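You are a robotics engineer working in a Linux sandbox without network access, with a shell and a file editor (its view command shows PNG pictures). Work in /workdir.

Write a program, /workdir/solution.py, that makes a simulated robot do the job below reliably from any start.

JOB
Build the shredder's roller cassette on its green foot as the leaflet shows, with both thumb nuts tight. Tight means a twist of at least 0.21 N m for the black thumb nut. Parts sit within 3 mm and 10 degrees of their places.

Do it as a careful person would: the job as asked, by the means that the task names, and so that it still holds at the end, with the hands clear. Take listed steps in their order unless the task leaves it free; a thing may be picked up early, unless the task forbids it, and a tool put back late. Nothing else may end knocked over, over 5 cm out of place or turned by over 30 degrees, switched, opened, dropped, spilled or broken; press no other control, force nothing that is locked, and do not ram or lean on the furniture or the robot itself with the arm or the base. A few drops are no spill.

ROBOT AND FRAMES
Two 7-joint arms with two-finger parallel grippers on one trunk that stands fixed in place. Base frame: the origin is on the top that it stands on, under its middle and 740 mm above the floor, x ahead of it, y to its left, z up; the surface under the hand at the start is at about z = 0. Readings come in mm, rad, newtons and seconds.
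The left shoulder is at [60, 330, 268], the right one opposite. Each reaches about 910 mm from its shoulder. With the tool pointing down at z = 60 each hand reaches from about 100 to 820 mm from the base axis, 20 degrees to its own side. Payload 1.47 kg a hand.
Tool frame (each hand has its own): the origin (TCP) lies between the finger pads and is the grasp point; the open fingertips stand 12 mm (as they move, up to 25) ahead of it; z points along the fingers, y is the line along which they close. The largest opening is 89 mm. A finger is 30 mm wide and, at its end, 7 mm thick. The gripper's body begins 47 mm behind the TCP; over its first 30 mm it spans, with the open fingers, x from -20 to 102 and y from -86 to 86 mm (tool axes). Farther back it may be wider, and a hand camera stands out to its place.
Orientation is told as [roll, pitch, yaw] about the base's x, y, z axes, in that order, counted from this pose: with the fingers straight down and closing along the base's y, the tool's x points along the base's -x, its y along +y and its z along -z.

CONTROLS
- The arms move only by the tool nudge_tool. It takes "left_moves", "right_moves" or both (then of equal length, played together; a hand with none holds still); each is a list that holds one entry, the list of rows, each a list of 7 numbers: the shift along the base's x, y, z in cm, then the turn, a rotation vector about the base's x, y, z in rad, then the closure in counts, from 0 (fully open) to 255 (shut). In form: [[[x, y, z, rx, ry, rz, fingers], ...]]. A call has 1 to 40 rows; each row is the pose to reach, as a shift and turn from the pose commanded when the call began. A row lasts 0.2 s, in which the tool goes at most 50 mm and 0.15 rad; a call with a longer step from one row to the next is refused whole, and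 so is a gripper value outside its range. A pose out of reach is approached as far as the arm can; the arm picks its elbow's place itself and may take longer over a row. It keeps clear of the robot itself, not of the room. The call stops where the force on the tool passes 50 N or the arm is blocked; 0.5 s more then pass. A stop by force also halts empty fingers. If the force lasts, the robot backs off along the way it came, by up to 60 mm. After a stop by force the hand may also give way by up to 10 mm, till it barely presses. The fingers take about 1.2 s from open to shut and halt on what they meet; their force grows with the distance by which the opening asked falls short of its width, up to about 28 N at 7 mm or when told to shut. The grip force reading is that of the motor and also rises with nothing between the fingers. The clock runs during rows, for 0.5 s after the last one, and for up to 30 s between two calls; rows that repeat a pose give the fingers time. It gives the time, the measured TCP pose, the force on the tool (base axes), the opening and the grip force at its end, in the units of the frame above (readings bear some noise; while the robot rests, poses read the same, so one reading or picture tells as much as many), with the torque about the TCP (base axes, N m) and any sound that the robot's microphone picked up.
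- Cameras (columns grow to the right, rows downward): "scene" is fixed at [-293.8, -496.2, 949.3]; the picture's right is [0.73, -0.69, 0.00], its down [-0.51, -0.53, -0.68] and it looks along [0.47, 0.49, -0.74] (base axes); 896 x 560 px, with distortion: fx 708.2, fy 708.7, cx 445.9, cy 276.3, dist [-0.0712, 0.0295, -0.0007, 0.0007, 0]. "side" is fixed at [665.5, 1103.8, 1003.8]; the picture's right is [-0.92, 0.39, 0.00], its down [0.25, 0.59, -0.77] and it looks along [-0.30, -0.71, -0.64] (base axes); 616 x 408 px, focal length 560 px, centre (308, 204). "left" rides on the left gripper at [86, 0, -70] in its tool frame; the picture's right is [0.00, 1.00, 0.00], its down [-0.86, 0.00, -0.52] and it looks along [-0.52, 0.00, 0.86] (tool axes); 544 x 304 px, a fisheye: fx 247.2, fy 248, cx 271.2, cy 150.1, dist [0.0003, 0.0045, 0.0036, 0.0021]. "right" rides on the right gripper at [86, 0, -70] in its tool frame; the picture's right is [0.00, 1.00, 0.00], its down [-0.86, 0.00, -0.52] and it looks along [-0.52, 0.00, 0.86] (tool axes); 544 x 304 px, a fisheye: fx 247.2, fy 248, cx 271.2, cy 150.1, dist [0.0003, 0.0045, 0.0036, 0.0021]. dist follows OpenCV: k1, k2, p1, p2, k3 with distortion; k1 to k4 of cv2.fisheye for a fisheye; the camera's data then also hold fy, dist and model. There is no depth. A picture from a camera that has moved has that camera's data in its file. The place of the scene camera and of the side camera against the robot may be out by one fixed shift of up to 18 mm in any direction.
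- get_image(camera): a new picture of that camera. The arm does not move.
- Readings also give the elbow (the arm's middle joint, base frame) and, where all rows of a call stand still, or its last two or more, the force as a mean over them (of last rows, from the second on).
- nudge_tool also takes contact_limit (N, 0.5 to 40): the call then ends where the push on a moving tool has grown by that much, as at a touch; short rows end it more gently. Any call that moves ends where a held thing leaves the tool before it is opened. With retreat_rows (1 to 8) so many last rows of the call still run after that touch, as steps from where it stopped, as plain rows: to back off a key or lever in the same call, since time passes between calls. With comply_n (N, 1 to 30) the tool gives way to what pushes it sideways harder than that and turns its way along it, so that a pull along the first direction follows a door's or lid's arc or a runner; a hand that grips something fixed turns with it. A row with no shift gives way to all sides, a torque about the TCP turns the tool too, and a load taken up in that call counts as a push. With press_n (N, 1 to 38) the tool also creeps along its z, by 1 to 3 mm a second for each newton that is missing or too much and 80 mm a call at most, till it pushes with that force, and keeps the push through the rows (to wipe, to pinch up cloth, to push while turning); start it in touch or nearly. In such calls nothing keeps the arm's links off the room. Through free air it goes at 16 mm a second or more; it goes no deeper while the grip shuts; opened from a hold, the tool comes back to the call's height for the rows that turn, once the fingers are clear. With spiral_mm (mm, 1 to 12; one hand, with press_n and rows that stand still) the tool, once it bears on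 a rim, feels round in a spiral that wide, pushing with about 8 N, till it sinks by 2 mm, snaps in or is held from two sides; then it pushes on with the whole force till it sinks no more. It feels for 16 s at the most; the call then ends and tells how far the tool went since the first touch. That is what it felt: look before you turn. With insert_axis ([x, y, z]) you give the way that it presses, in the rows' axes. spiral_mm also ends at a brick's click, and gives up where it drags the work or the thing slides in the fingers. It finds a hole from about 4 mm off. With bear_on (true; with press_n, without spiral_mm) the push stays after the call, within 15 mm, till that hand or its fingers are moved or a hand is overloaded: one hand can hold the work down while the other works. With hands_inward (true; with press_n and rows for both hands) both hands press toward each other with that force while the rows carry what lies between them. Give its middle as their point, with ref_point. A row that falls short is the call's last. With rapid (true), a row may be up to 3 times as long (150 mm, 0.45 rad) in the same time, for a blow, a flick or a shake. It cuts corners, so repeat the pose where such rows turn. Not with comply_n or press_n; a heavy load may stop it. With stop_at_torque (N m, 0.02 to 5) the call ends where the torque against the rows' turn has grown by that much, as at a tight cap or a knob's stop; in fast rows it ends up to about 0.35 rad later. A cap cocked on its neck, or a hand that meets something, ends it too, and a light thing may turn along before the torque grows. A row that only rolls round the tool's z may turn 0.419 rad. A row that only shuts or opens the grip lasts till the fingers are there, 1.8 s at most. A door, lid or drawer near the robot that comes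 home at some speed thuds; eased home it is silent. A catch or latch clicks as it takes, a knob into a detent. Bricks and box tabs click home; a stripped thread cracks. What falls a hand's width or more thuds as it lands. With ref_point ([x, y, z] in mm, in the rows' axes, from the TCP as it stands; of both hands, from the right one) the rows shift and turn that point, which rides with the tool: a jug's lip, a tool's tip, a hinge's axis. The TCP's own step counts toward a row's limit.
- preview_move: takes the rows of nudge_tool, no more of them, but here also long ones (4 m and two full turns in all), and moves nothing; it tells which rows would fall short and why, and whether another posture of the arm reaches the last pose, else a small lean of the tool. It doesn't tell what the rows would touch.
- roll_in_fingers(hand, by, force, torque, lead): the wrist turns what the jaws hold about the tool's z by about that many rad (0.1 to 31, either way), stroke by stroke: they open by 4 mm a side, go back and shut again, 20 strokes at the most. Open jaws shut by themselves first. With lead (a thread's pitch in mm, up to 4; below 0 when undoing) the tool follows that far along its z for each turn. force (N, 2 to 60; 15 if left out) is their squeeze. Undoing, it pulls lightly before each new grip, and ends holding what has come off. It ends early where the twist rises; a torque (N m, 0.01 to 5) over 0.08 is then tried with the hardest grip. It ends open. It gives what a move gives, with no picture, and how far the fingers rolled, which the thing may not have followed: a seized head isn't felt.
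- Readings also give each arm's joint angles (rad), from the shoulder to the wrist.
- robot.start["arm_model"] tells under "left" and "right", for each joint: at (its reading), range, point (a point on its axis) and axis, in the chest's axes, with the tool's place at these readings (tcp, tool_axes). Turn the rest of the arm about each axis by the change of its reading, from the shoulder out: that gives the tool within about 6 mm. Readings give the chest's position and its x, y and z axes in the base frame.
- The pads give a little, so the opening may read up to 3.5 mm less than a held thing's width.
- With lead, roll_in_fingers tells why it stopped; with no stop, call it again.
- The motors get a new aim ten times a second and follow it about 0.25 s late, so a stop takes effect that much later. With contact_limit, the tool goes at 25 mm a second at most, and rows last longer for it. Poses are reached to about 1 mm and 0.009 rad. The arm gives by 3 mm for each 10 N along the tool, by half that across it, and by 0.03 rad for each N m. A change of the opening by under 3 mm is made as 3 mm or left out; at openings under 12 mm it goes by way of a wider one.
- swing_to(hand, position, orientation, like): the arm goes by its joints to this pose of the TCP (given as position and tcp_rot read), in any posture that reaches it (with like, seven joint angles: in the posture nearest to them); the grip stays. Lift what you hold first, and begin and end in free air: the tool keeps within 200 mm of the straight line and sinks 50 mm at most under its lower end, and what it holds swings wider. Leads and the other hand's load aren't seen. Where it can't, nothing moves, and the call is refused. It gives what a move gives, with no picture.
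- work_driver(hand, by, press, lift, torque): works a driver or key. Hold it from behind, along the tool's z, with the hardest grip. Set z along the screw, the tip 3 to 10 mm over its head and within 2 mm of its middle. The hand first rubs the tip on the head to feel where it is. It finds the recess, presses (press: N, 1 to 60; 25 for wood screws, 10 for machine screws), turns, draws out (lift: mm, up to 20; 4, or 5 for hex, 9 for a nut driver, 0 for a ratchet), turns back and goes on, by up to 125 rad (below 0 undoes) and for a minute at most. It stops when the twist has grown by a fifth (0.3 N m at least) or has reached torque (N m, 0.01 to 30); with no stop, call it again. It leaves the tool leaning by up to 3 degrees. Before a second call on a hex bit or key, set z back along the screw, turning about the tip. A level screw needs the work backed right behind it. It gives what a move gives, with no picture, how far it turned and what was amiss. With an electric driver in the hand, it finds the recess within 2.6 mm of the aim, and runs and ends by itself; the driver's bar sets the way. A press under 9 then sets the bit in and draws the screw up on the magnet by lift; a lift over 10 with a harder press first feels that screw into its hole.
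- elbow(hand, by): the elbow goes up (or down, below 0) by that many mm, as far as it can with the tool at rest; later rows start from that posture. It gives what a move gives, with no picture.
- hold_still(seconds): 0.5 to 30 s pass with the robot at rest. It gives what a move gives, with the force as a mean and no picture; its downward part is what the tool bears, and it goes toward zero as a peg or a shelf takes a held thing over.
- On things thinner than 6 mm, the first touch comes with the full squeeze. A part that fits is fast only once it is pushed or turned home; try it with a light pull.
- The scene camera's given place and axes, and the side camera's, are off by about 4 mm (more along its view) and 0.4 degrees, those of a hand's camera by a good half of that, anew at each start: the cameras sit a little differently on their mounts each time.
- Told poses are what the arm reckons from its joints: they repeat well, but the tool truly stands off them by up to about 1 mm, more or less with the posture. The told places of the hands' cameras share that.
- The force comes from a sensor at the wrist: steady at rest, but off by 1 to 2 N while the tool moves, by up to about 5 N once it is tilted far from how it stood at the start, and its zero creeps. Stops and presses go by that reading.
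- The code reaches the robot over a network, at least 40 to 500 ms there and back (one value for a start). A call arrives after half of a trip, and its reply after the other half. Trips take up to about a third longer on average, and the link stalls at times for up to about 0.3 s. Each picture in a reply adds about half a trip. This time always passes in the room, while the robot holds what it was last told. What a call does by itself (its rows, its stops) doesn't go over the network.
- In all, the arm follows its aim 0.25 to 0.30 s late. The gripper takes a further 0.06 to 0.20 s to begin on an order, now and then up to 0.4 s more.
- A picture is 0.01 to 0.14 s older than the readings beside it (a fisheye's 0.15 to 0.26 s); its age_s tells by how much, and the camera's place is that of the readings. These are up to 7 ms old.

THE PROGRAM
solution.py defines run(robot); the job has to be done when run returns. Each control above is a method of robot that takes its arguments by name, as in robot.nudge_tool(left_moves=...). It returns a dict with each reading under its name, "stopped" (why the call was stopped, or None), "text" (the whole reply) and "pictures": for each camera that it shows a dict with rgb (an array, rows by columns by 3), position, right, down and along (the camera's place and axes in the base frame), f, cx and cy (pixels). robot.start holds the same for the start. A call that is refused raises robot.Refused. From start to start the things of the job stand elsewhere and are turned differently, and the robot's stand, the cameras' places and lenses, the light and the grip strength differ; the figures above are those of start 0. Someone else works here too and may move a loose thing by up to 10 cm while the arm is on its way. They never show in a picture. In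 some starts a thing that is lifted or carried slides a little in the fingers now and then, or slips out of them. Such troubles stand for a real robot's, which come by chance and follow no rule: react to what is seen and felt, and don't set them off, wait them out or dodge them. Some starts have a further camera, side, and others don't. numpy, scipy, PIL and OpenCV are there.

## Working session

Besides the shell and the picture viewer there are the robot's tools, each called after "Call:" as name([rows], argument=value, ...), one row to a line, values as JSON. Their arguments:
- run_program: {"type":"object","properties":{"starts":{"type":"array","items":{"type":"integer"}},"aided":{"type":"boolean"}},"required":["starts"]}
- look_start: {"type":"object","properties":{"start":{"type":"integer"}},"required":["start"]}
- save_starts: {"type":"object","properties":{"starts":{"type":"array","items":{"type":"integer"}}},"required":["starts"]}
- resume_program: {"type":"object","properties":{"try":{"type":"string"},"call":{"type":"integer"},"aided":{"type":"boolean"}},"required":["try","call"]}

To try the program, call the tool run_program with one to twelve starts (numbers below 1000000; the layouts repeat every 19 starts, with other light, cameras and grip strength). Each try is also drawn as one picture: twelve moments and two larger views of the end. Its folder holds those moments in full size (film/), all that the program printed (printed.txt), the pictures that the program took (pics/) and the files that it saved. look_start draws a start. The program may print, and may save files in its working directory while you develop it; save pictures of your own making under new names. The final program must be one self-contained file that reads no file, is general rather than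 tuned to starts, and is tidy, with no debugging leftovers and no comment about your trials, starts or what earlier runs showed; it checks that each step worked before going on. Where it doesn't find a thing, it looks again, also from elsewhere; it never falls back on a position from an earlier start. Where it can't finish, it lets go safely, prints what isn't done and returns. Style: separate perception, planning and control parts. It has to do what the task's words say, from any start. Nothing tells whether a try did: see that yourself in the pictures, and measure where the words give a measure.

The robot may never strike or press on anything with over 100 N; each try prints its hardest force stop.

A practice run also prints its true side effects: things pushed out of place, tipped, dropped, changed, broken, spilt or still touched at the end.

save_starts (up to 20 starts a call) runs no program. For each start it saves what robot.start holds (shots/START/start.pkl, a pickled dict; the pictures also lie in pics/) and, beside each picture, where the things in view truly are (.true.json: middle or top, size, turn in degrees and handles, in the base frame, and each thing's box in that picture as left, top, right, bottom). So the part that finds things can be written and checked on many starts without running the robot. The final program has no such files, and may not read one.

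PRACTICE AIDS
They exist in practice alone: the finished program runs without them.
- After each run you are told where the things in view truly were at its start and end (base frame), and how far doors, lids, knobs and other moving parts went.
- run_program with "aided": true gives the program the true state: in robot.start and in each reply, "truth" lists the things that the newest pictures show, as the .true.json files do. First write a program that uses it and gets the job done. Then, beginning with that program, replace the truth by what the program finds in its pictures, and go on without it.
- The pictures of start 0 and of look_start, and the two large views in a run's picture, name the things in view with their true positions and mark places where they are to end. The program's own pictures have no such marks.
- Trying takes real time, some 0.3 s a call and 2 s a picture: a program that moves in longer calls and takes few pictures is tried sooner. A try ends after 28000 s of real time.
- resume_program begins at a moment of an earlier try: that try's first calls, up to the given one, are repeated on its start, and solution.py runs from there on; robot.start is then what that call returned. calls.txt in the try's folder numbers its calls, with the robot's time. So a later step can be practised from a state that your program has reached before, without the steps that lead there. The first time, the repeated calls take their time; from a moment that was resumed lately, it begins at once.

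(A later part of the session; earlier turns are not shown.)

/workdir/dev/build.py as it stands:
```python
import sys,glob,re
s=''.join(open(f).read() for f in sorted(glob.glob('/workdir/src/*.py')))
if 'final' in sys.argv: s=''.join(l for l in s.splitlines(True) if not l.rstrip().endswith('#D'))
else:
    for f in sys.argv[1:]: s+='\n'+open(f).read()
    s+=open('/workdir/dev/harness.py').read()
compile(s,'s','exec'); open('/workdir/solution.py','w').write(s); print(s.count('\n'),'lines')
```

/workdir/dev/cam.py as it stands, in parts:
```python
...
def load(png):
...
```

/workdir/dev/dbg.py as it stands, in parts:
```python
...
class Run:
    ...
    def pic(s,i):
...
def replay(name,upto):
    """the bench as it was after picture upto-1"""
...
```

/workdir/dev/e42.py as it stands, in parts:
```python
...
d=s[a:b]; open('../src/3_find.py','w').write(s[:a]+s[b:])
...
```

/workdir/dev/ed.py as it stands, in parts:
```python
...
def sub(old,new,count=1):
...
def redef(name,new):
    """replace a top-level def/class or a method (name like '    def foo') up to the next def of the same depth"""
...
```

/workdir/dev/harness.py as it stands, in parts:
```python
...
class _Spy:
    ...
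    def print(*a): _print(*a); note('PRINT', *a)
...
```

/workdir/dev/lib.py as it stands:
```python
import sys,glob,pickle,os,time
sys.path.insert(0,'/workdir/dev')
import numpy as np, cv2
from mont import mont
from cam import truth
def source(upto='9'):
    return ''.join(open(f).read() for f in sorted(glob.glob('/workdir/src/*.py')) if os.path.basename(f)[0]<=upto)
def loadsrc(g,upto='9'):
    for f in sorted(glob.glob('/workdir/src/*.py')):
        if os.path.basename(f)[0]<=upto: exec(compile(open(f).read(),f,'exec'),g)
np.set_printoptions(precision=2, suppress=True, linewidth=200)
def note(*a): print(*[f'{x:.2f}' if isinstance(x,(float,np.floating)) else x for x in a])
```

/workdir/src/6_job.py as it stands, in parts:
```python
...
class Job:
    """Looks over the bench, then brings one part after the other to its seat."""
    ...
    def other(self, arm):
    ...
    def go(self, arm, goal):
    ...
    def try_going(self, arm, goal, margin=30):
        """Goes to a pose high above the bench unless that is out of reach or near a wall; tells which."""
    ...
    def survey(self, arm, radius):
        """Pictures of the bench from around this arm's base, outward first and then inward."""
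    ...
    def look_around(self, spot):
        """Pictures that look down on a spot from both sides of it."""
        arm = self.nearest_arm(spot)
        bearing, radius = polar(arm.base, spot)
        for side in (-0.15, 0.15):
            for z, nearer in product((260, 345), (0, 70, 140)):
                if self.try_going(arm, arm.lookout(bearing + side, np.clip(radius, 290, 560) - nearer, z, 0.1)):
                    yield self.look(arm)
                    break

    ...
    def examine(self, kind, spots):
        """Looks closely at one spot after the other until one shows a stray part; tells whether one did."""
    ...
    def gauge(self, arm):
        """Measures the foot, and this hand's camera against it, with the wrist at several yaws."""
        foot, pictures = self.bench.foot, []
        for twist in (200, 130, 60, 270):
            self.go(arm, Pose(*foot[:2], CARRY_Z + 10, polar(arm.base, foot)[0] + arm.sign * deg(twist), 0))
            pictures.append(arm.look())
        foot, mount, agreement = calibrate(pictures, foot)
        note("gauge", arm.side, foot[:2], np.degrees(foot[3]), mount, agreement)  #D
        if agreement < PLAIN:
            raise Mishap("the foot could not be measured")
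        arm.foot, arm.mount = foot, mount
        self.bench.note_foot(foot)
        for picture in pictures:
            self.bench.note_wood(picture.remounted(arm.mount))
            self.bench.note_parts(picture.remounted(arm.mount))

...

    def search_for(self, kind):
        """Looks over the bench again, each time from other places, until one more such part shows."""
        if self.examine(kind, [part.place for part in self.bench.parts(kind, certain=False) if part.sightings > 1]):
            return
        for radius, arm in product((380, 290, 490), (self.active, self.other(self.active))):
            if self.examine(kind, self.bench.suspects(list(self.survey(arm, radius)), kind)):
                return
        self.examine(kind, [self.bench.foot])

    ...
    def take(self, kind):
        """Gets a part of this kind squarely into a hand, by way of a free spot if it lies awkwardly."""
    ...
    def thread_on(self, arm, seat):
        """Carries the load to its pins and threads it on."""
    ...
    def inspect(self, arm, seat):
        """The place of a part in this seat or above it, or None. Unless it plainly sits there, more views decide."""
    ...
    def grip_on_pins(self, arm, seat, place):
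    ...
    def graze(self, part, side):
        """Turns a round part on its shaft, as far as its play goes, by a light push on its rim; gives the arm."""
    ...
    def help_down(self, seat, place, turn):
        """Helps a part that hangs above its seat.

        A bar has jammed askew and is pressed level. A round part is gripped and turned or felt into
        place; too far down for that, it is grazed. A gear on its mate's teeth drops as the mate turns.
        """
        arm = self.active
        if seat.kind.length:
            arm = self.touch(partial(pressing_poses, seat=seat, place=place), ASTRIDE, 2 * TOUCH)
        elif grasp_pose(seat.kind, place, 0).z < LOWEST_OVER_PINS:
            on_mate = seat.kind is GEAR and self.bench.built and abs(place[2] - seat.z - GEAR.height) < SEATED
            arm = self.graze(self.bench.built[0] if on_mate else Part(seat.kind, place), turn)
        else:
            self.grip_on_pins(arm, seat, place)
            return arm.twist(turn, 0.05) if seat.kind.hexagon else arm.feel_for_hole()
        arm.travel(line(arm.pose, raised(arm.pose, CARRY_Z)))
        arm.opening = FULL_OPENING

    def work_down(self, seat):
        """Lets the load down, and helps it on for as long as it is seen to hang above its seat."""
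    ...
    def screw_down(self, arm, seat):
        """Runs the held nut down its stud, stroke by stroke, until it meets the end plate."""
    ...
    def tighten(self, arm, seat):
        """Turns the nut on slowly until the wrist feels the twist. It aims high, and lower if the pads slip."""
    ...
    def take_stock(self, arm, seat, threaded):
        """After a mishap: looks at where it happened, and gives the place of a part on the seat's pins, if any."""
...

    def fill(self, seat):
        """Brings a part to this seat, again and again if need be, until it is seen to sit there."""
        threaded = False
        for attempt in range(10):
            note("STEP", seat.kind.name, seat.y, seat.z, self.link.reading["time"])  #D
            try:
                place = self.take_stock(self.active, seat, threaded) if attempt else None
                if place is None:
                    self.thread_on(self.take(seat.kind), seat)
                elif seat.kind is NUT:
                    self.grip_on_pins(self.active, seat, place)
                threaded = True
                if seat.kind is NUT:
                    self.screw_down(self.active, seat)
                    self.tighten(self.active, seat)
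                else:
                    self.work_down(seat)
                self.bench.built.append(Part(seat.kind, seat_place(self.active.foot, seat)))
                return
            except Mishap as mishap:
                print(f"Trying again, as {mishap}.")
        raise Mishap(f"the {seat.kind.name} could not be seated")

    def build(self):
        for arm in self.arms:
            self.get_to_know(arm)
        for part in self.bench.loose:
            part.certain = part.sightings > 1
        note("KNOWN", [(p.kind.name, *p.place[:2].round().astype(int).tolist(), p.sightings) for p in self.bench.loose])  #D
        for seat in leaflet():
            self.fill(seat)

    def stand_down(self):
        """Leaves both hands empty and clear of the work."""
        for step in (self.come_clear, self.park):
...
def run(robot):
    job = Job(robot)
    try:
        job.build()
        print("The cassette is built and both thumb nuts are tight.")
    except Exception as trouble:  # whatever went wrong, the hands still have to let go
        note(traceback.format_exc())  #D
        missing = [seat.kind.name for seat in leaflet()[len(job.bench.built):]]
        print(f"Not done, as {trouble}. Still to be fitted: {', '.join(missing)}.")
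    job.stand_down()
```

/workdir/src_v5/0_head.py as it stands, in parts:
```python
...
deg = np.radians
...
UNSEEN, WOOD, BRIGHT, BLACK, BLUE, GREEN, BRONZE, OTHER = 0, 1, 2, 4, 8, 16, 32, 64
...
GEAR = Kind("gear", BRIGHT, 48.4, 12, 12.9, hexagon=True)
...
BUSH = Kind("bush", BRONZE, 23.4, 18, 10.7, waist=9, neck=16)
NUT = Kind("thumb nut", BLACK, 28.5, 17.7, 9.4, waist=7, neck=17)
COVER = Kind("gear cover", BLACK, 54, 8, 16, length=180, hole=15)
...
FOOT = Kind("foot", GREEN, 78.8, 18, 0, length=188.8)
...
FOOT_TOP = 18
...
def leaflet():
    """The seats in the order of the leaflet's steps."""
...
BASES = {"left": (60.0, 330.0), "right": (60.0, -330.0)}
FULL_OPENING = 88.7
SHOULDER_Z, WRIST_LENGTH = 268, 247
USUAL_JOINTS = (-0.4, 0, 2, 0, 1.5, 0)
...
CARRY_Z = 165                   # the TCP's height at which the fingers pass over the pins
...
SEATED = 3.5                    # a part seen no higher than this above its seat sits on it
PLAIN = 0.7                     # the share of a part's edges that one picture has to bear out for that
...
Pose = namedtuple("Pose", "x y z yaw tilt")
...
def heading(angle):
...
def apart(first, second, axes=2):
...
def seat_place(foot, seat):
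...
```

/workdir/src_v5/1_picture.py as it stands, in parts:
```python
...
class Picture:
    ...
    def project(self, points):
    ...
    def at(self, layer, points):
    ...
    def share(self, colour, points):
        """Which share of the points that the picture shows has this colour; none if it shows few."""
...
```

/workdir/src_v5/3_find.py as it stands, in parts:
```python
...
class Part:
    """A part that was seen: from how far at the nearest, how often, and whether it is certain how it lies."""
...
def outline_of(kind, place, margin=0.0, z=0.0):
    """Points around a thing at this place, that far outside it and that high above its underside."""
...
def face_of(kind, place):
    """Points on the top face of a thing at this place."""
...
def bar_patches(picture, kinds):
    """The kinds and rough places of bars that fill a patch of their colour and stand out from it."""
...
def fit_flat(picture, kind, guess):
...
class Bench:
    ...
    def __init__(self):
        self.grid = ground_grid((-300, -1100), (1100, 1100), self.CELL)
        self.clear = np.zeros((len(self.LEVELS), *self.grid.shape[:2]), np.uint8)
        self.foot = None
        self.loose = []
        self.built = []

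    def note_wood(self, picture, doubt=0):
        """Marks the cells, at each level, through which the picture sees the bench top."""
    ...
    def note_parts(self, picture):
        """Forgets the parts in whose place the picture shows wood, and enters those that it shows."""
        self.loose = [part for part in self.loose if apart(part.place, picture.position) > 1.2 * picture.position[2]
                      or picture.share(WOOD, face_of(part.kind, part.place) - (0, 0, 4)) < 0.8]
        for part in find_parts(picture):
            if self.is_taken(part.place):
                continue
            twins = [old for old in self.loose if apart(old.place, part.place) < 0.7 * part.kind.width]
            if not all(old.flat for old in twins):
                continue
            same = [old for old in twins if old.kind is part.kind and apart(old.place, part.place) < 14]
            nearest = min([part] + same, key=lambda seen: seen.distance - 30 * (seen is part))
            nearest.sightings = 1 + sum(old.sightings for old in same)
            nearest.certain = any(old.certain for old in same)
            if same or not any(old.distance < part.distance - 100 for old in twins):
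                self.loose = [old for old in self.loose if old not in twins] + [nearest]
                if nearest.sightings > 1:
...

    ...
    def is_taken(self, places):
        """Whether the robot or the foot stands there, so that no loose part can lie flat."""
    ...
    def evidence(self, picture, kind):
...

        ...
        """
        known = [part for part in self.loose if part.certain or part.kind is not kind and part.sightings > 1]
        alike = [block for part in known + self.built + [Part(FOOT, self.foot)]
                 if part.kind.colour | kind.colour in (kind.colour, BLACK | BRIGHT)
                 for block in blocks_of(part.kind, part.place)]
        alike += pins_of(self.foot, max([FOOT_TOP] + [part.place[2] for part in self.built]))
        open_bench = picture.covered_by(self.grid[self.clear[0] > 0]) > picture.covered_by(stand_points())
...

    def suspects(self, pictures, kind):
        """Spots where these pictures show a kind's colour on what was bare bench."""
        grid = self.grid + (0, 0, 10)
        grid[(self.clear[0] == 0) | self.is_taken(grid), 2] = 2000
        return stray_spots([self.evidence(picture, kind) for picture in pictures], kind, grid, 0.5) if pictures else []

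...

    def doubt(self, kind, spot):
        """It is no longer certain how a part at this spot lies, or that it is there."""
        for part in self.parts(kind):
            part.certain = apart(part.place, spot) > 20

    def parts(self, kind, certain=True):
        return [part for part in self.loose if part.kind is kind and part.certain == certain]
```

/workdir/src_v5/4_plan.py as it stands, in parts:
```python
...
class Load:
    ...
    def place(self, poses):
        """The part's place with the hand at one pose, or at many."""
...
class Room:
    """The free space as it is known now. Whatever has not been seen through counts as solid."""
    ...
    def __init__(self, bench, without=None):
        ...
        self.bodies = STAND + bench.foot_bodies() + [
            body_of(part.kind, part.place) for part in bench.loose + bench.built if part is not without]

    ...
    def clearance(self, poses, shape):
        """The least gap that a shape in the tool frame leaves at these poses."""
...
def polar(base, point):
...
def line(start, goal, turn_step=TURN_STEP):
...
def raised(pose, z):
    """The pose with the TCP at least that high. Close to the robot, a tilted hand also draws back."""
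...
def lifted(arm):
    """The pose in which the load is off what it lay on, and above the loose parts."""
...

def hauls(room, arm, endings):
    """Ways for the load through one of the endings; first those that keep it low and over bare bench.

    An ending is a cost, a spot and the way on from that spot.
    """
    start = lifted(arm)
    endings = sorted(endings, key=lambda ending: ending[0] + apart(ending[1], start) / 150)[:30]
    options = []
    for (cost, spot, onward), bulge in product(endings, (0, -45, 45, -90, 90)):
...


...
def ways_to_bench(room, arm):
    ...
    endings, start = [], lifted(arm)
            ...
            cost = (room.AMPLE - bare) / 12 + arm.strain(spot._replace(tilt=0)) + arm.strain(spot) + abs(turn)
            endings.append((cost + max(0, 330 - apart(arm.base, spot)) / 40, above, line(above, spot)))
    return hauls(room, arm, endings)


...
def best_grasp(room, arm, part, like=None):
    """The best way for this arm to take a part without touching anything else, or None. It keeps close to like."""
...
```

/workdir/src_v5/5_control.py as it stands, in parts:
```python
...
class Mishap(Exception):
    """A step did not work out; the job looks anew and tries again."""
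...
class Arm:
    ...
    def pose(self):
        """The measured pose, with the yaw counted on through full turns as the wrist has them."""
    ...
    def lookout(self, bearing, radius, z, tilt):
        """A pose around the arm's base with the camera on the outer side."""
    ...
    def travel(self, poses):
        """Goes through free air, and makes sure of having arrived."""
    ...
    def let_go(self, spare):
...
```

View /workdir/tmp/a.png

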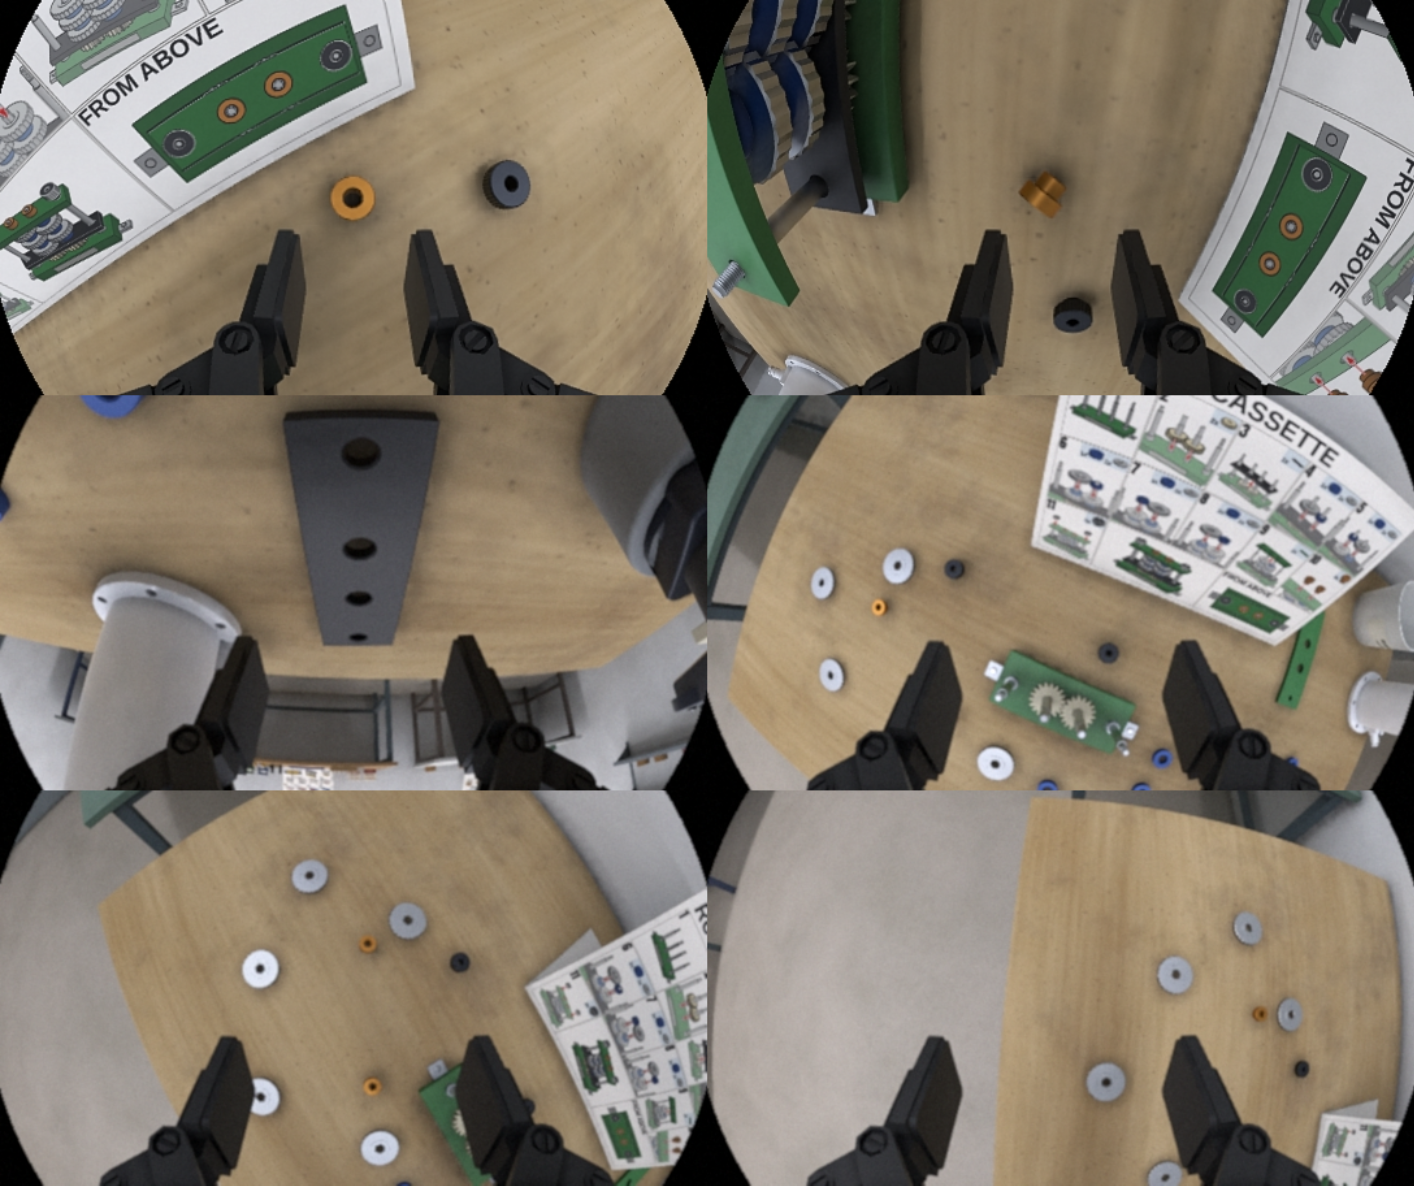

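```bash
cd /workdir/dev && python3 - <<'E'
from dbg import *
r,b=replay('047_start45',26)
b.doubt(COVER,(11,174))
hits=[]
for i in range(26,90):
    a,p,sh=r.pic(i); b.note_wood(p); b.note_parts(p)
    px=p.project(np.array([-7,231,8.])); vis=p.at(p.usable,outline_of(COVER,np.array([-7,231,0,deg(51),0,0]),3)).mean()
    if vis>0.3:
        pl,ag=fit_flat(p,COVER,np.array([-7,231,0,deg(51),0,0]))
        print(i,a.side,np.array(a.pose),'vis %.2f'%vis,'ag %.2f'%ag,'wood %.2f'%p.share(WOOD,outline_of(COVER,pl,12,4)),'col %.2f'%p.share(BLACK,face_of(COVER,pl)),[g[:2].round() for k,g in bar_patches(p,[COVER])],[(q.place[:2].round(),q.sightings,q.certain) for q in b.loose if q.kind is COVER]); hits.append(i)
ims=[np.asarray(r.d['shots'][i]['pic']['rgb']) for i in (hits*6)[:6]]
im=np.vstack([np.hstack(ims[:2]),np.hstack(ims[2:4]),np.hstack(ims[4:])])
cv2.imwrite('/workdir/tmp/a.png',cv2.resize(im,None,fx=1.2,fy=1.2)[...,::-1])
E
```

```text
29 left [304.6  620.8  344.8    4.01   0.1 ] vis 1.00 ag 0.37 wood 0.44 col 0.31 [] [(array([ 13., 174.]), 2, np.False_)]
30 left [427.  427.9 345.    3.4   0.1] vis 1.00 ag 0.58 wood 0.60 col 0.65 [] [(array([ 13., 174.]), 2, np.False_)]
31 left [417.2 200.2 345.    2.8   0.1] vis 1.00 ag 0.82 wood 0.89 col 1.00 [] [(array([ 13., 174.]), 2, np.False_)]
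32 left [278.    19.5  345.3    2.18   0.1 ] vis 1.00 ag 0.79 wood 1.00 col 1.00 [array([-69.,  20.]), array([ -5., 228.])] [(array([ 13., 174.]), 2, np.False_), (array([ -8., 230.]), 1, False)]
35 left [627.8 666.8 175.1   2.8   0. ] vis 0.77 ag 0.49 wood 0.39 col 0.60 [array([792., 807.])] [(array([ 13., 174.]), 2, np.False_), (array([ -8., 230.]), 1, False)]
37 right [ 416.8  -200.6   344.8    -2.79    0.65] vis 0.38 ag 0.99 wood 0.00 col 0.00 [] [(array([ 13., 174.]), 2, np.False_), (array([ -8., 230.]), 1, False)]
38 right [ 417.4  -199.5   344.9    -2.79    0.1 ] vis 1.00 ag 0.98 wood 1.00 col 1.00 [array([  23., -504.]), array([ 463., -100.])] [(array([ 13., 174.]), 2, np.False_), (array([ -8., 230.]), 1, False)]
39 right [277.6  -18.3  345.8   -2.18   0.1 ] vis 1.00 ag 0.93 wood 1.00 col 1.00 [array([-128., -305.]), array([-72.,   7.]), array([  0., 227.])] [(array([ 13., 174.]), 2, np.False_), (array([ -4., 230.]), 2, False)]
40 right [278.5  -19.2  344.9   -2.19   0.65] vis 1.00 ag 0.92 wood 1.00 col 1.00 [array([ -2., 227.])] [(array([ 13., 174.]), 2, np.False_), (array([ -5., 231.]), 3, False)]
44 left [247.1  551.4  344.9    4.01   0.1 ] vis 1.00 ag 0.29 wood 0.43 col 0.29 [] [(array([ 13., 174.]), 2, np.False_), (array([ -5., 231.]), 3, False)]
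45 left [340.1 405.4 344.6   3.4   0.1] vis 1.00 ag 0.54 wood 0.58 col 0.60 [array([ 11., 219.])] [(array([ 13., 174.]), 2, np.False_), (array([ -5., 231.]), 3, False)]
46 left [332.5  230.9  345.8    2.79   0.1 ] vis 1.00 ag 0.87 wood 0.89 col 1.00 [array([-11., -35.]), array([ -3., 229.])] [(array([ 13., 174.]), 2, np.False_), (array([ -7., 229.]), 4, False)]
47 left [226.1   92.2  343.9    2.18   0.1 ] vis 1.00 ag 0.95 wood 1.00 col 1.00 [array([-121., -303.]), array([ -5., 225.])] [(array([ 13., 174.]), 2, np.False_), (array([ -8., 229.]), 5, False)]
48 left [226.    92.7  345.     2.19   0.65] vis 0.38 ag 0.93 wood 0.00 col 0.00 [array([-118., -384.]), array([-154.,  -36.])] [(array([ 13., 174.]), 2, np.False_), (array([ -8., 229.]), 5, False)]
50 left [623.2  673.7  175.1    2.81  -0.  ] vis 0.77 ag 0.53 wood 0.43 col 0.62 [array([748., 907.])] [(array([ 13., 174.]), 2, np.False_), (array([ -8., 229.]), 5, False)]
52 right [ 332.8  -231.3   345.     -2.79    0.65] vis 1.00 ag 0.92 wood 1.00 col 1.00 [array([  7., 219.])] [(array([ 13., 174.]), 2, np.False_), (array([ -8., 229.]), 6, False)]
53 right [ 331.9  -230.5   345.4    -2.79    0.1 ] vis 1.00 ag 0.96 wood 1.00 col 1.00 [array([   1., -550.]), array([-11.,  34.]), array([ 37., 194.])] [(array([ 13., 174.]), 2, np.False_), (array([ -8., 229.]), 6, False)]
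54 right [226.1  -92.3  344.5   -2.18   0.1 ] vis 1.00 ag 0.96 wood 1.00 col 1.00 [array([-107., -394.]), array([ -3., 230.])] [(array([ 13., 174.]), 2, np.False_), (array([ -5., 230.]), 1, False)]
55 right [226.6  -92.5  344.7   -2.19   0.65] vis 1.00 ag 0.94 wood 1.00 col 1.00 [array([-154.,   41.]), array([ -2., 229.])] [(array([ 13., 174.]), 2, np.False_), (array([ -5., 230.]), 1, False)]
59 left [375.3  704.7  345.3    4.01   0.1 ] vis 1.00 ag 0.43 wood 0.56 col 0.31 [] [(array([ 13., 174.]), 2, np.False_), (array([ -5., 230.]), 1, False)]
60 left [533.4  456.5  344.     3.41   0.1 ] vis 0.98 ag 0.66 wood 0.69 col 0.65 [] [(array([ 13., 174.]), 2, np.False_), (array([ -5., 230.]), 1, False)]
61 left [520.4  162.2  345.2    2.79   0.1 ] vis 1.00 ag 0.92 wood 0.91 col 1.00 [] [(array([ 13., 174.]), 2, np.False_), (array([ -5., 230.]), 1, False)]
63 left [648.7  628.1  175.6    2.74  -0.  ] vis 0.82 ag 0.59 wood 0.44 col 0.67 [array([819., 775.])] [(array([ 13., 174.]), 2, np.False_), (array([ -5., 230.]), 1, False)]
66 left [202.8  117.1  174.7    2.51  -0.  ] vis 1.00 ag 0.80 wood 1.00 col 1.00 [array([ -0., 224.])] [(array([ 13., 174.]), 2, np.False_), (array([ -8., 231.]), 2, False)]
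67 left [203.4  117.3  175.2    3.73   0.  ] vis 0.95 ag 0.73 wood 1.00 col 1.00 [array([  1., 225.])] [(array([ 13., 174.]), 2, np.False_), (array([ -7., 229.]), 3, False)]
68 left [ 25.1  184.4  345.     1.34   0.1 ] vis 1.00 ag 0.90 wood 1.00 col 1.00 [array([ -5., 228.])] [(array([ 13., 174.]), 2, np.False_), (array([ -7., 229.]), 4, False)]
69 left [ 69.7  180.3  344.9    1.63   0.1 ] vis 1.00 ag 0.90 wood 1.00 col 1.00 [array([ -8., 231.])] [(array([ 13., 174.]), 2, np.False_), (array([ -7., 229.]), 5, False)]
71 left [681.1  552.8  174.4    2.61  -0.  ] vis 1.00 ag 0.51 wood 0.40 col 0.65 [array([862., 734.])] [(array([ 13., 174.]), 2, np.False_), (array([ -7., 229.]), 5, False)]
77 left [304.8  620.7  345.1    4.01   0.1 ] vis 1.00 ag 0.36 wood 0.44 col 0.29 [] [(array([ 13., 174.]), 2, np.False_), (array([ -7., 229.]), 5, False)]
78 left [427.1  427.8  344.6    3.41   0.09] vis 0.85 ag 0.56 wood 0.50 col 0.59 [] [(array([ 13., 174.]), 2, np.False_), (array([ -7., 229.]), 5, False)]
79 left [416.8  200.5  345.3    2.79   0.1 ] vis 0.63 ag 0.86 wood 0.83 col 1.00 [] [(array([ 13., 174.]), 2, np.False_), (array([ -7., 229.]), 5, False)]
80 left [277.6   18.5  345.3    2.19   0.1 ] vis 0.55 ag 0.81 wood 1.00 col 1.00 [array([-70.,  19.]), array([ -2., 227.])] [(array([ 13., 174.]), 2, np.False_), (array([ -7., 229.]), 5, False)]
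83 left [626.5  667.9  175.1    2.81   0.  ] vis 0.92 ag 0.39 wood 0.37 col 0.48 [array([747., 901.])] [(array([ 13., 174.]), 2, np.False_), (array([ -7., 229.]), 5, False)]
85 right [ 416.6  -200.2   345.3    -2.79    0.65] vis 0.38 ag 1.00 wood 0.00 col 0.00 [] [(array([ 13., 174.]), 2, np.False_), (array([ -7., 229.]), 5, False)]
86 right [ 417.9 -199.6  344.9   -2.8    0.1] vis 1.00 ag 0.98 wood 1.00 col 0.98 [array([  31., -500.]), array([463., -96.])] [(array([ 13., 174.]), 2, np.False_), (array([ -7., 229.]), 5, False)]
87 right [277.5  -18.6  344.8   -2.18   0.1 ] vis 1.00 ag 0.96 wood 1.00 col 1.00 [array([-73.,   7.]), array([ -1., 227.])] [(array([ 13., 174.]), 2, np.False_), (array([ -7., 229.]), 6, False)]
88 right [278.9  -19.   345.2   -2.19   0.65] vis 1.00 ag 0.96 wood 1.00 col 1.00 [array([ -1., 227.])] [(array([ 13., 174.]), 2, np.False_), (array([ -7., 229.]), 7, False)]
```

View /workdir/tmp/a.png

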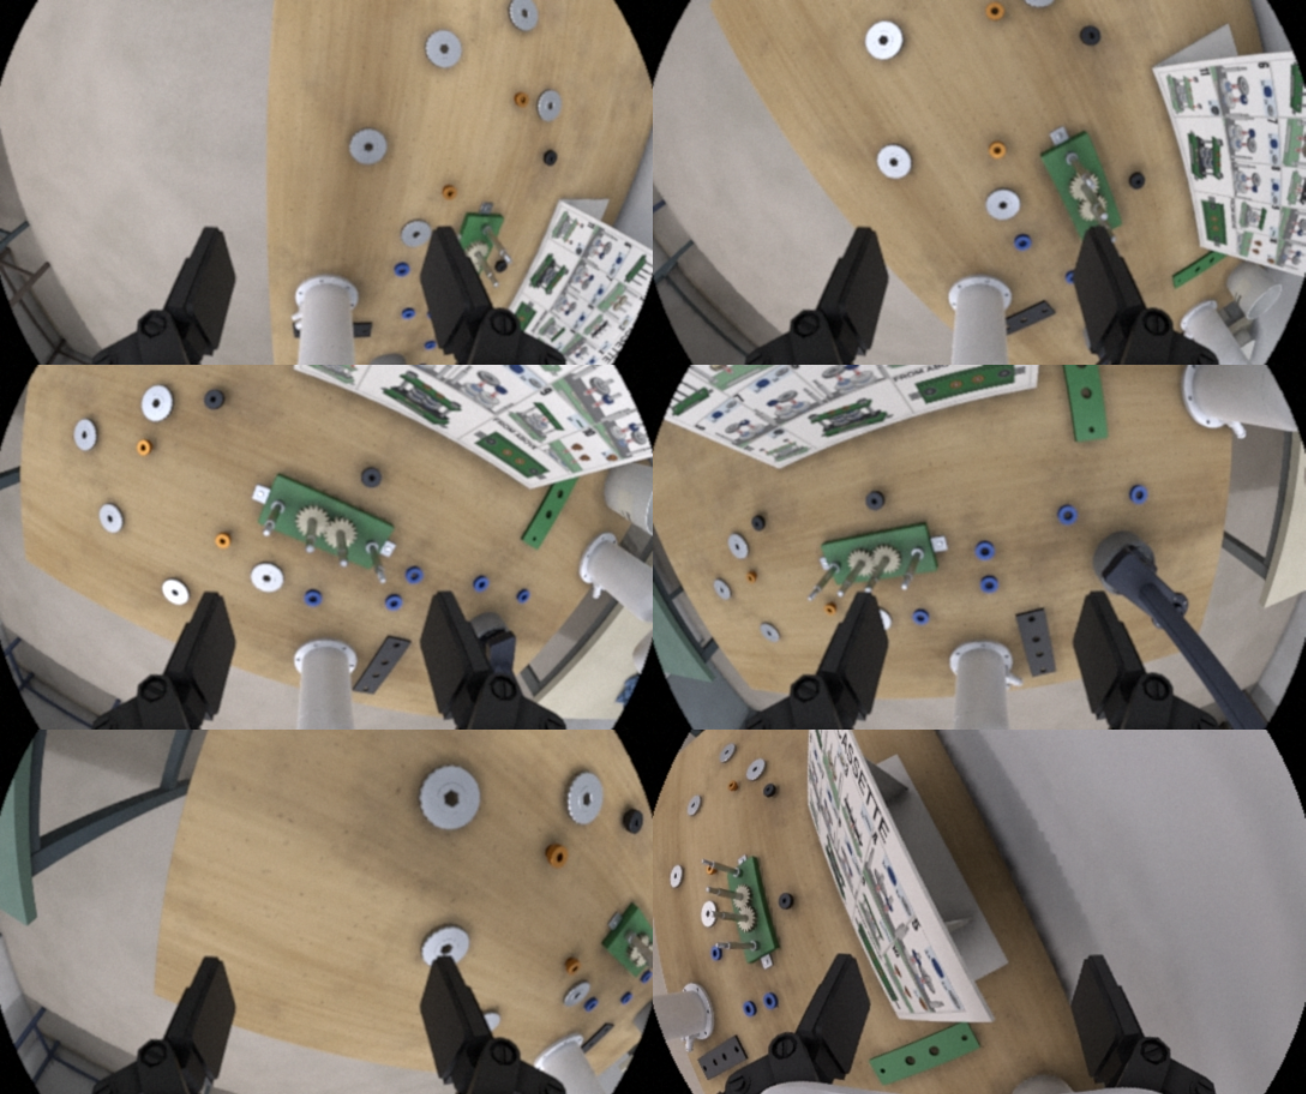

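```bash
cd /workdir/dev && python3 - <<'E'
from ed import *
sub('if agreement < PLAIN:\n            raise Mishap("the foot could not','if agreement < 0.6:\n            raise Mishap("the foot could not')
# built as a dict
sub('        self.built = []\n','        self.built = {}\n')
sub('for part in known + self.built + [Part(FOOT, self.foot)]','for part in [*known, *self.built.values(), Part(FOOT, self.foot)]')
sub('max([FOOT_TOP] + [part.place[2] for part in self.built])','max([FOOT_TOP] + [seat.z for seat in self.built])')
sub('for part in bench.loose + bench.built if part is not without]','for part in [*bench.loose, *bench.built.values()] if part is not without]')
sub('''            on_mate = seat.kind is GEAR and self.bench.built and abs(place[2] - seat.z - GEAR.height) < SEATED
            arm = self.graze(self.bench.built[0] if on_mate else Part(seat.kind, place), turn)
''','''            mate = self.bench.built.get(leaflet()[0]) if seat.kind is GEAR else None
            on_mate = mate is not None and abs(place[2] - seat.z - GEAR.height) < SEATED
            arm = self.graze(mate if on_mate else Part(seat.kind, place), turn)
''')
redef('    def fill','''    def fill(self, seat, threaded=False):
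        """Brings a part to this seat, again and again if need be, until it is seen to sit there."""
        for attempt in range(10):
            note("STEP", seat.kind.name, seat.y, seat.z, self.link.reading["time"])  #D
            try:
                place = self.take_stock(self.active, seat, threaded) if attempt or threaded else None
                if place is None:
                    self.thread_on(self.take(seat.kind), seat)
                elif seat.kind is NUT:
                    self.grip_on_pins(self.active, seat, place)
                threaded = True
                if seat.kind is NUT:
                    self.screw_down(self.active, seat)
                    self.tighten(self.active, seat)
                else:
                    self.work_down(seat)
                self.bench.built[seat] = Part(seat.kind, seat_place(self.active.foot, seat))
                return
            except Mishap as mishap:
                print(f"Trying again, as {mishap}.")
        raise Mishap(f"the {seat.kind.name} could not be seated")

    def review(self):
        """Looks at the bushes again, which nothing holds down, and puts back any that has left its seat."""
        places = {seat: self.inspect(self.active, seat) for seat in self.bench.built if seat.kind is BUSH}
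        empty = [seat for seat, place in places.items() if place is None or place[2] > seat.z + SEATED]
        for seat in empty:
            print("A bush has left its seat.")
            del self.bench.built[seat]
        for seat in empty:
            self.fill(seat, threaded=True)
''')
sub('''        for seat in leaflet():
            self.fill(seat)
''','''        for seat in leaflet():
            self.fill(seat)
            if seat.kind is NUT:
                self.review()
''')
sub('for seat in leaflet()[len(job.bench.built):]]','for seat in leaflet() if seat not in job.bench.built]')
# search
redef('    def search_for','''    def confirm(self, kind):
        """Examines parts that were seen in passing, or else takes them as seen; tells whether there are any."""
        glimpsed = [part for part in self.bench.parts(kind, certain=False) if part.sightings > 1]
        if not self.examine(kind, [part.place for part in glimpsed]):
            for part in glimpsed:
                note("  TRUST", kind.name, part.place, part.sightings)  #D
                part.certain = True
        return bool(glimpsed)

    def search_for(self, kind):
        """Looks over the bench again, each time from other places, until one more such part shows."""
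        if self.confirm(kind):
            return
        for radius, arm in product((380, 290, 490), (self.active, self.other(self.active))):
            pictures = list(self.survey(arm, radius))
            if self.confirm(kind) or self.examine(kind, self.bench.suspects(pictures, kind)):
                return
        self.examine(kind, [self.bench.foot])
''')
sub('''        for side in (-0.15, 0.15):
            for z, nearer in product((260, 345), (0, 70, 140)):
                if self.try_going(arm, arm.lookout(bearing + side, np.clip(radius, 290, 560) - nearer, z, 0.1)):
''','''        for side in (-1, 1):
            for aside, z, nearer in product((0.15, 0.5, 0.85), (260, 345), (0, 70, 140)):
                goal = arm.lookout(bearing + side * aside, np.clip(radius, 290, 560) - nearer, z, 0.1)
                if self.try_going(arm, goal):
''')
sub('''        bearing, radius = polar(arm.base, spot)
        above = arm.base''','''        bearing, radius = polar(arm.base, spot)
        bearing = np.clip(bearing, -1.4, 1.4)
        above = arm.base''')
redef('    def doubt','''    def doubt(self, kind, spot):
        """It is no longer certain how a part at this spot lies, or that it is there: any new sighting counts more."""
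        for part in self.parts(kind):
            if apart(part.place, spot) < 20:
                part.certain, part.sightings, part.distance = False, 0, np.inf
''')
sub('''            twins = [old for old in self.loose if apart(old.place, part.place) < 0.7 * part.kind.width]
''','''            twins = [old for old in self.loose
                     if apart(old.place, part.place) < 0.7 * part.kind.width + old.kind.length * (old.kind is part.kind)]
''')
sub('''        grid[(self.clear[0] == 0) | self.is_taken(grid), 2] = 2000
''','''        too_far = np.all([np.linalg.norm(grid[..., :2] - base, axis=-1) > REACH for base in BASES.values()], axis=0)
        grid[(self.clear[0] == 0) | self.is_taken(grid) | too_far, 2] = 2000
''')
sub('SHOULDER_Z, WRIST_LENGTH = 268, 247','SHOULDER_Z, WRIST_LENGTH, REACH = 268, 247, 760')
sub('''            endings.append((cost + max(0, 330 - apart(arm.base, spot)) / 40, above, line(above, spot)))
    return hauls(room, arm, endings)
''','''            endings.append((cost + max(0, 330 - apart(arm.base, spot)) / 40, above, line(above, spot)))
    return hauls(room, arm, endings, -arm.load.rise)
''')
sub('''def hauls(room, arm, endings):
    """Ways for the load through one of the endings; first those that keep it low and over bare bench.

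    An ending is a cost, a spot and the way on from that spot.
    """
    start = lifted(arm)
    endings = sorted(endings, key=lambda ending: ending[0] + apart(ending[1], start) / 150)[:30]
''','''def hauls(room, arm, endings, down_to=None):
    """Ways for the load through one of the endings; first those that keep it low and over bare bench.

    An ending is a cost, a spot and the way on from that spot. The hand may have to go on down from there.
    """
    start = lifted(arm)
    endings = (ending for ending in sorted(endings, key=lambda ending: ending[0] + apart(ending[1], start) / 150)
               if down_to is None or room.clearance([ending[1]._replace(z=down_to)], arm.shape) > 8)
    endings = list(islice(endings, 30))
''')
E
awk 'length>120 && !/#D$/ {print FILENAME": "FNR": "length}' ../src/*.py
python3 - <<'E'
import sys; sys.path.insert(0,'/workdir/dev')
from dbg import *
r,b=replay('047_start45',26)
b.doubt(COVER,(11,174))
for i in range(26,42):
    a,p,sh=r.pic(i); b.note_wood(p); b.note_parts(p)
print([(q.place.round(2),q.sightings,q.certain) for q in b.loose if q.kind is COVER])
part=[q for q in b.loose if q.kind is COVER][0]
for a in r.job.arms: print(a.side,best_grasp(Room(b,without=part),a,part))
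E
```

```text
../src/3_find.py: 262: 121
[(array([ -4.8 , 230.86,   0.  ,   0.88,   0.  ,   0.  ]), 3, False)]
left Grasp(arm=<dbg.Arm object at 0x7fa553ba9940>, pose=Pose(x=np.float64(42.9662749621484), y=np.float64(191.33510002155475), z=np.float64(28.035882678532552), yaw=np.float64(2.4504202000588413), tilt=-0.58), opening=70, down_at=-0.58, cost=np.float64(12.447831451858715))
right Grasp(arm=<dbg.Arm object at 0x7fa553bbd590>, pose=Pose(x=np.float64(41.42546676963001), y=np.float64(192.6098246921001), z=np.float64(23.39640341802655), yaw=np.float64(-0.6911724535309505), tilt=0), opening=70, down_at=None, cost=np.float64(24.645388419969738))
```

```bash
cd /workdir/dev && python3 - <<'E'
from ed import *
sub('''            twins = [old for old in self.loose
                     if apart(old.place, part.place) < 0.7 * part.kind.width + old.kind.length * (old.kind is part.kind)]
            if not all(old.flat for old in twins):
                continue
''','''            twins = [old for old in self.loose if apart(old.place, part.place) < 0.7 * part.kind.width
                     or old.kind is part.kind and not old.sightings and apart(old.place, part.place) < old.kind.length]
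            if any(old.certain and not old.flat for old in twins):
                continue
''')
E
awk 'length>120 && !/#D$/ {print FILENAME": "FNR": "length}' ../src/*.py; cat x_drop.py | head -60; cat chk.py
```

```text
# practice only: lets each part go once, somewhere on its way, to see how the recovery copes
_thread_on = Job.thread_on; _dropped = {}; _rng = None
def _thread(self, arm, seat):
    global _rng
    if _rng is None: _rng = np.random.default_rng(int(abs(self.link.reading['time'] * 10)))
    if _dropped.get(seat, 0) >= DROPS.get(seat.kind.name, 1): return _thread_on(self, arm, seat)
    _dropped[seat] = _dropped.get(seat, 0) + 1
    way = next(w for w in ways_to_pins(Room(self.bench), arm, pose_over(arm, seat, POST_TOP + 12)) if self.can_go(arm, w))[:40]
    k = int(_rng.integers(3, max(4, int(len(way) * UPTO) - 1)))
    rows = arm.rows(way[:k + 3]); key = next(iter(rows))
    for row in rows[key][0][k:]: row[6] = float(max(0, (FULL_OPENING - seat.kind.width - 5) / 0.349))
    self.link.call('nudge_tool', **rows); arm.parked = False
    arm.load = None; arm.opening = seat.kind.width + 5
    note('DROP', seat.kind.name, k, len(way), np.round(way[k][:3] - np.r_[arm.foot[:2], 0]))
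    raise Mishap('(practice drop)')
Job.thread_on = _thread
_note_stray = Bench.note_stray; _cases = []
def _ns(self, pictures, kind, spot):
    b = copy.copy(self); b.loose = copy.deepcopy(self.loose); b.built = list(self.built); b.clear = None; b.grid = None
    ok = _note_stray(self, pictures, kind, spot)
    note('  CASE', len(_cases), ok)
    ps = []
    for p in pictures:
        ps.append(dict(rgb=p.smooth.clip(0, 255).astype(np.uint8), **{k: getattr(p, k) for k in ('position', 'axes', 'focal', 'centre', 'fisheye', 'dist', 'usable', 'colours')}))
    _cases.append(1)
    pickle.dump(dict(pictures=ps, kind=kind.name, spot=np.array(spot), foot=self.foot, found=self.loose[-1].place if ok else None, truth=_TRUTH[0],
        loose=[(p.kind.name, p.place) for p in b.loose], built=[(p.kind.name, p.place) for p in b.built]), open(f'case{len(_cases) - 1:02d}.pkl', 'wb'))
    return ok
Bench.note_stray = _ns
_TRUTH = [None]; _look = Arm.look
def _lk(self):
    p = _look(self); _TRUTH[0] = self.link.robot.shots[-1]['truth']; return p
Arm.look = _lk
Job.screw_down = lambda self, arm, seat: None
Job.tighten = lambda self, arm, seat: (arm.let_go(10), arm.travel(line(arm.pose, raised(arm.pose, CARRY_Z))))
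DROPS, UPTO = {}, 1.0
# verdict from the last truth in a run's shots + log
import sys,glob,re,pickle,numpy as np
for d in sorted(glob.glob(f'/workdir/runs/{sys.argv[1]}_*'),key=lambda d:int(d.split('start')[-1])):
    L=open(d+'/log.txt').read()
    print(d.split('/')[-1],'built' if 'cassette is built' in L else 'NOT','retries',L.count('Trying again'),'hangs',L.count('HANGS'),'margin',L.count('  margin'),'unflip',L.count('UNFLIP'),'unreach',L.count('unreachable'),re.findall(r'tightened to (\S+)',L),re.findall(r'sim (\d+)',L))
```

```bash
cd /workdir && cat > dev/x_refit.py <<'E'
# practice only: after the first nut both bushes are pulled out and let go, to see how the review copes
_leaflet = leaflet
def leaflet(): return _leaflet()[13:]
_review = Job.review; _done = []
def _r(self):
    if not _done:
        _done.append(1); arm = self.active; rng = np.random.default_rng(int(self.link.reading['time'] * 10))
        for seat in leaflet()[1:3]:
            home = seat_place(arm.foot, seat)
            arm.opening = 36
            self.go(arm, Pose(*home[:2], CARRY_Z, arm.seat_yaw, 0))
            self.grip_on_pins(arm, seat, home)
            arm.travel(line(arm.pose, arm.pose._replace(z=arm.pose.z + 27)))
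            d = rng.choice([3, 14, 20, 28, 45]) * heading(rng.uniform(0, 6.3))
            arm.travel(line(arm.pose, Pose(*arm.pose + np.r_[d, 0, 0, 0])))
            arm.let_go(12); note('EXP dropped', d)
            arm.travel(line(arm.pose, raised(arm.pose, CARRY_Z + 10)))
    _review(self)
Job.review = _r
E
python3 dev/build.py dev/x_refit.py
```

```text
1920 lines
```

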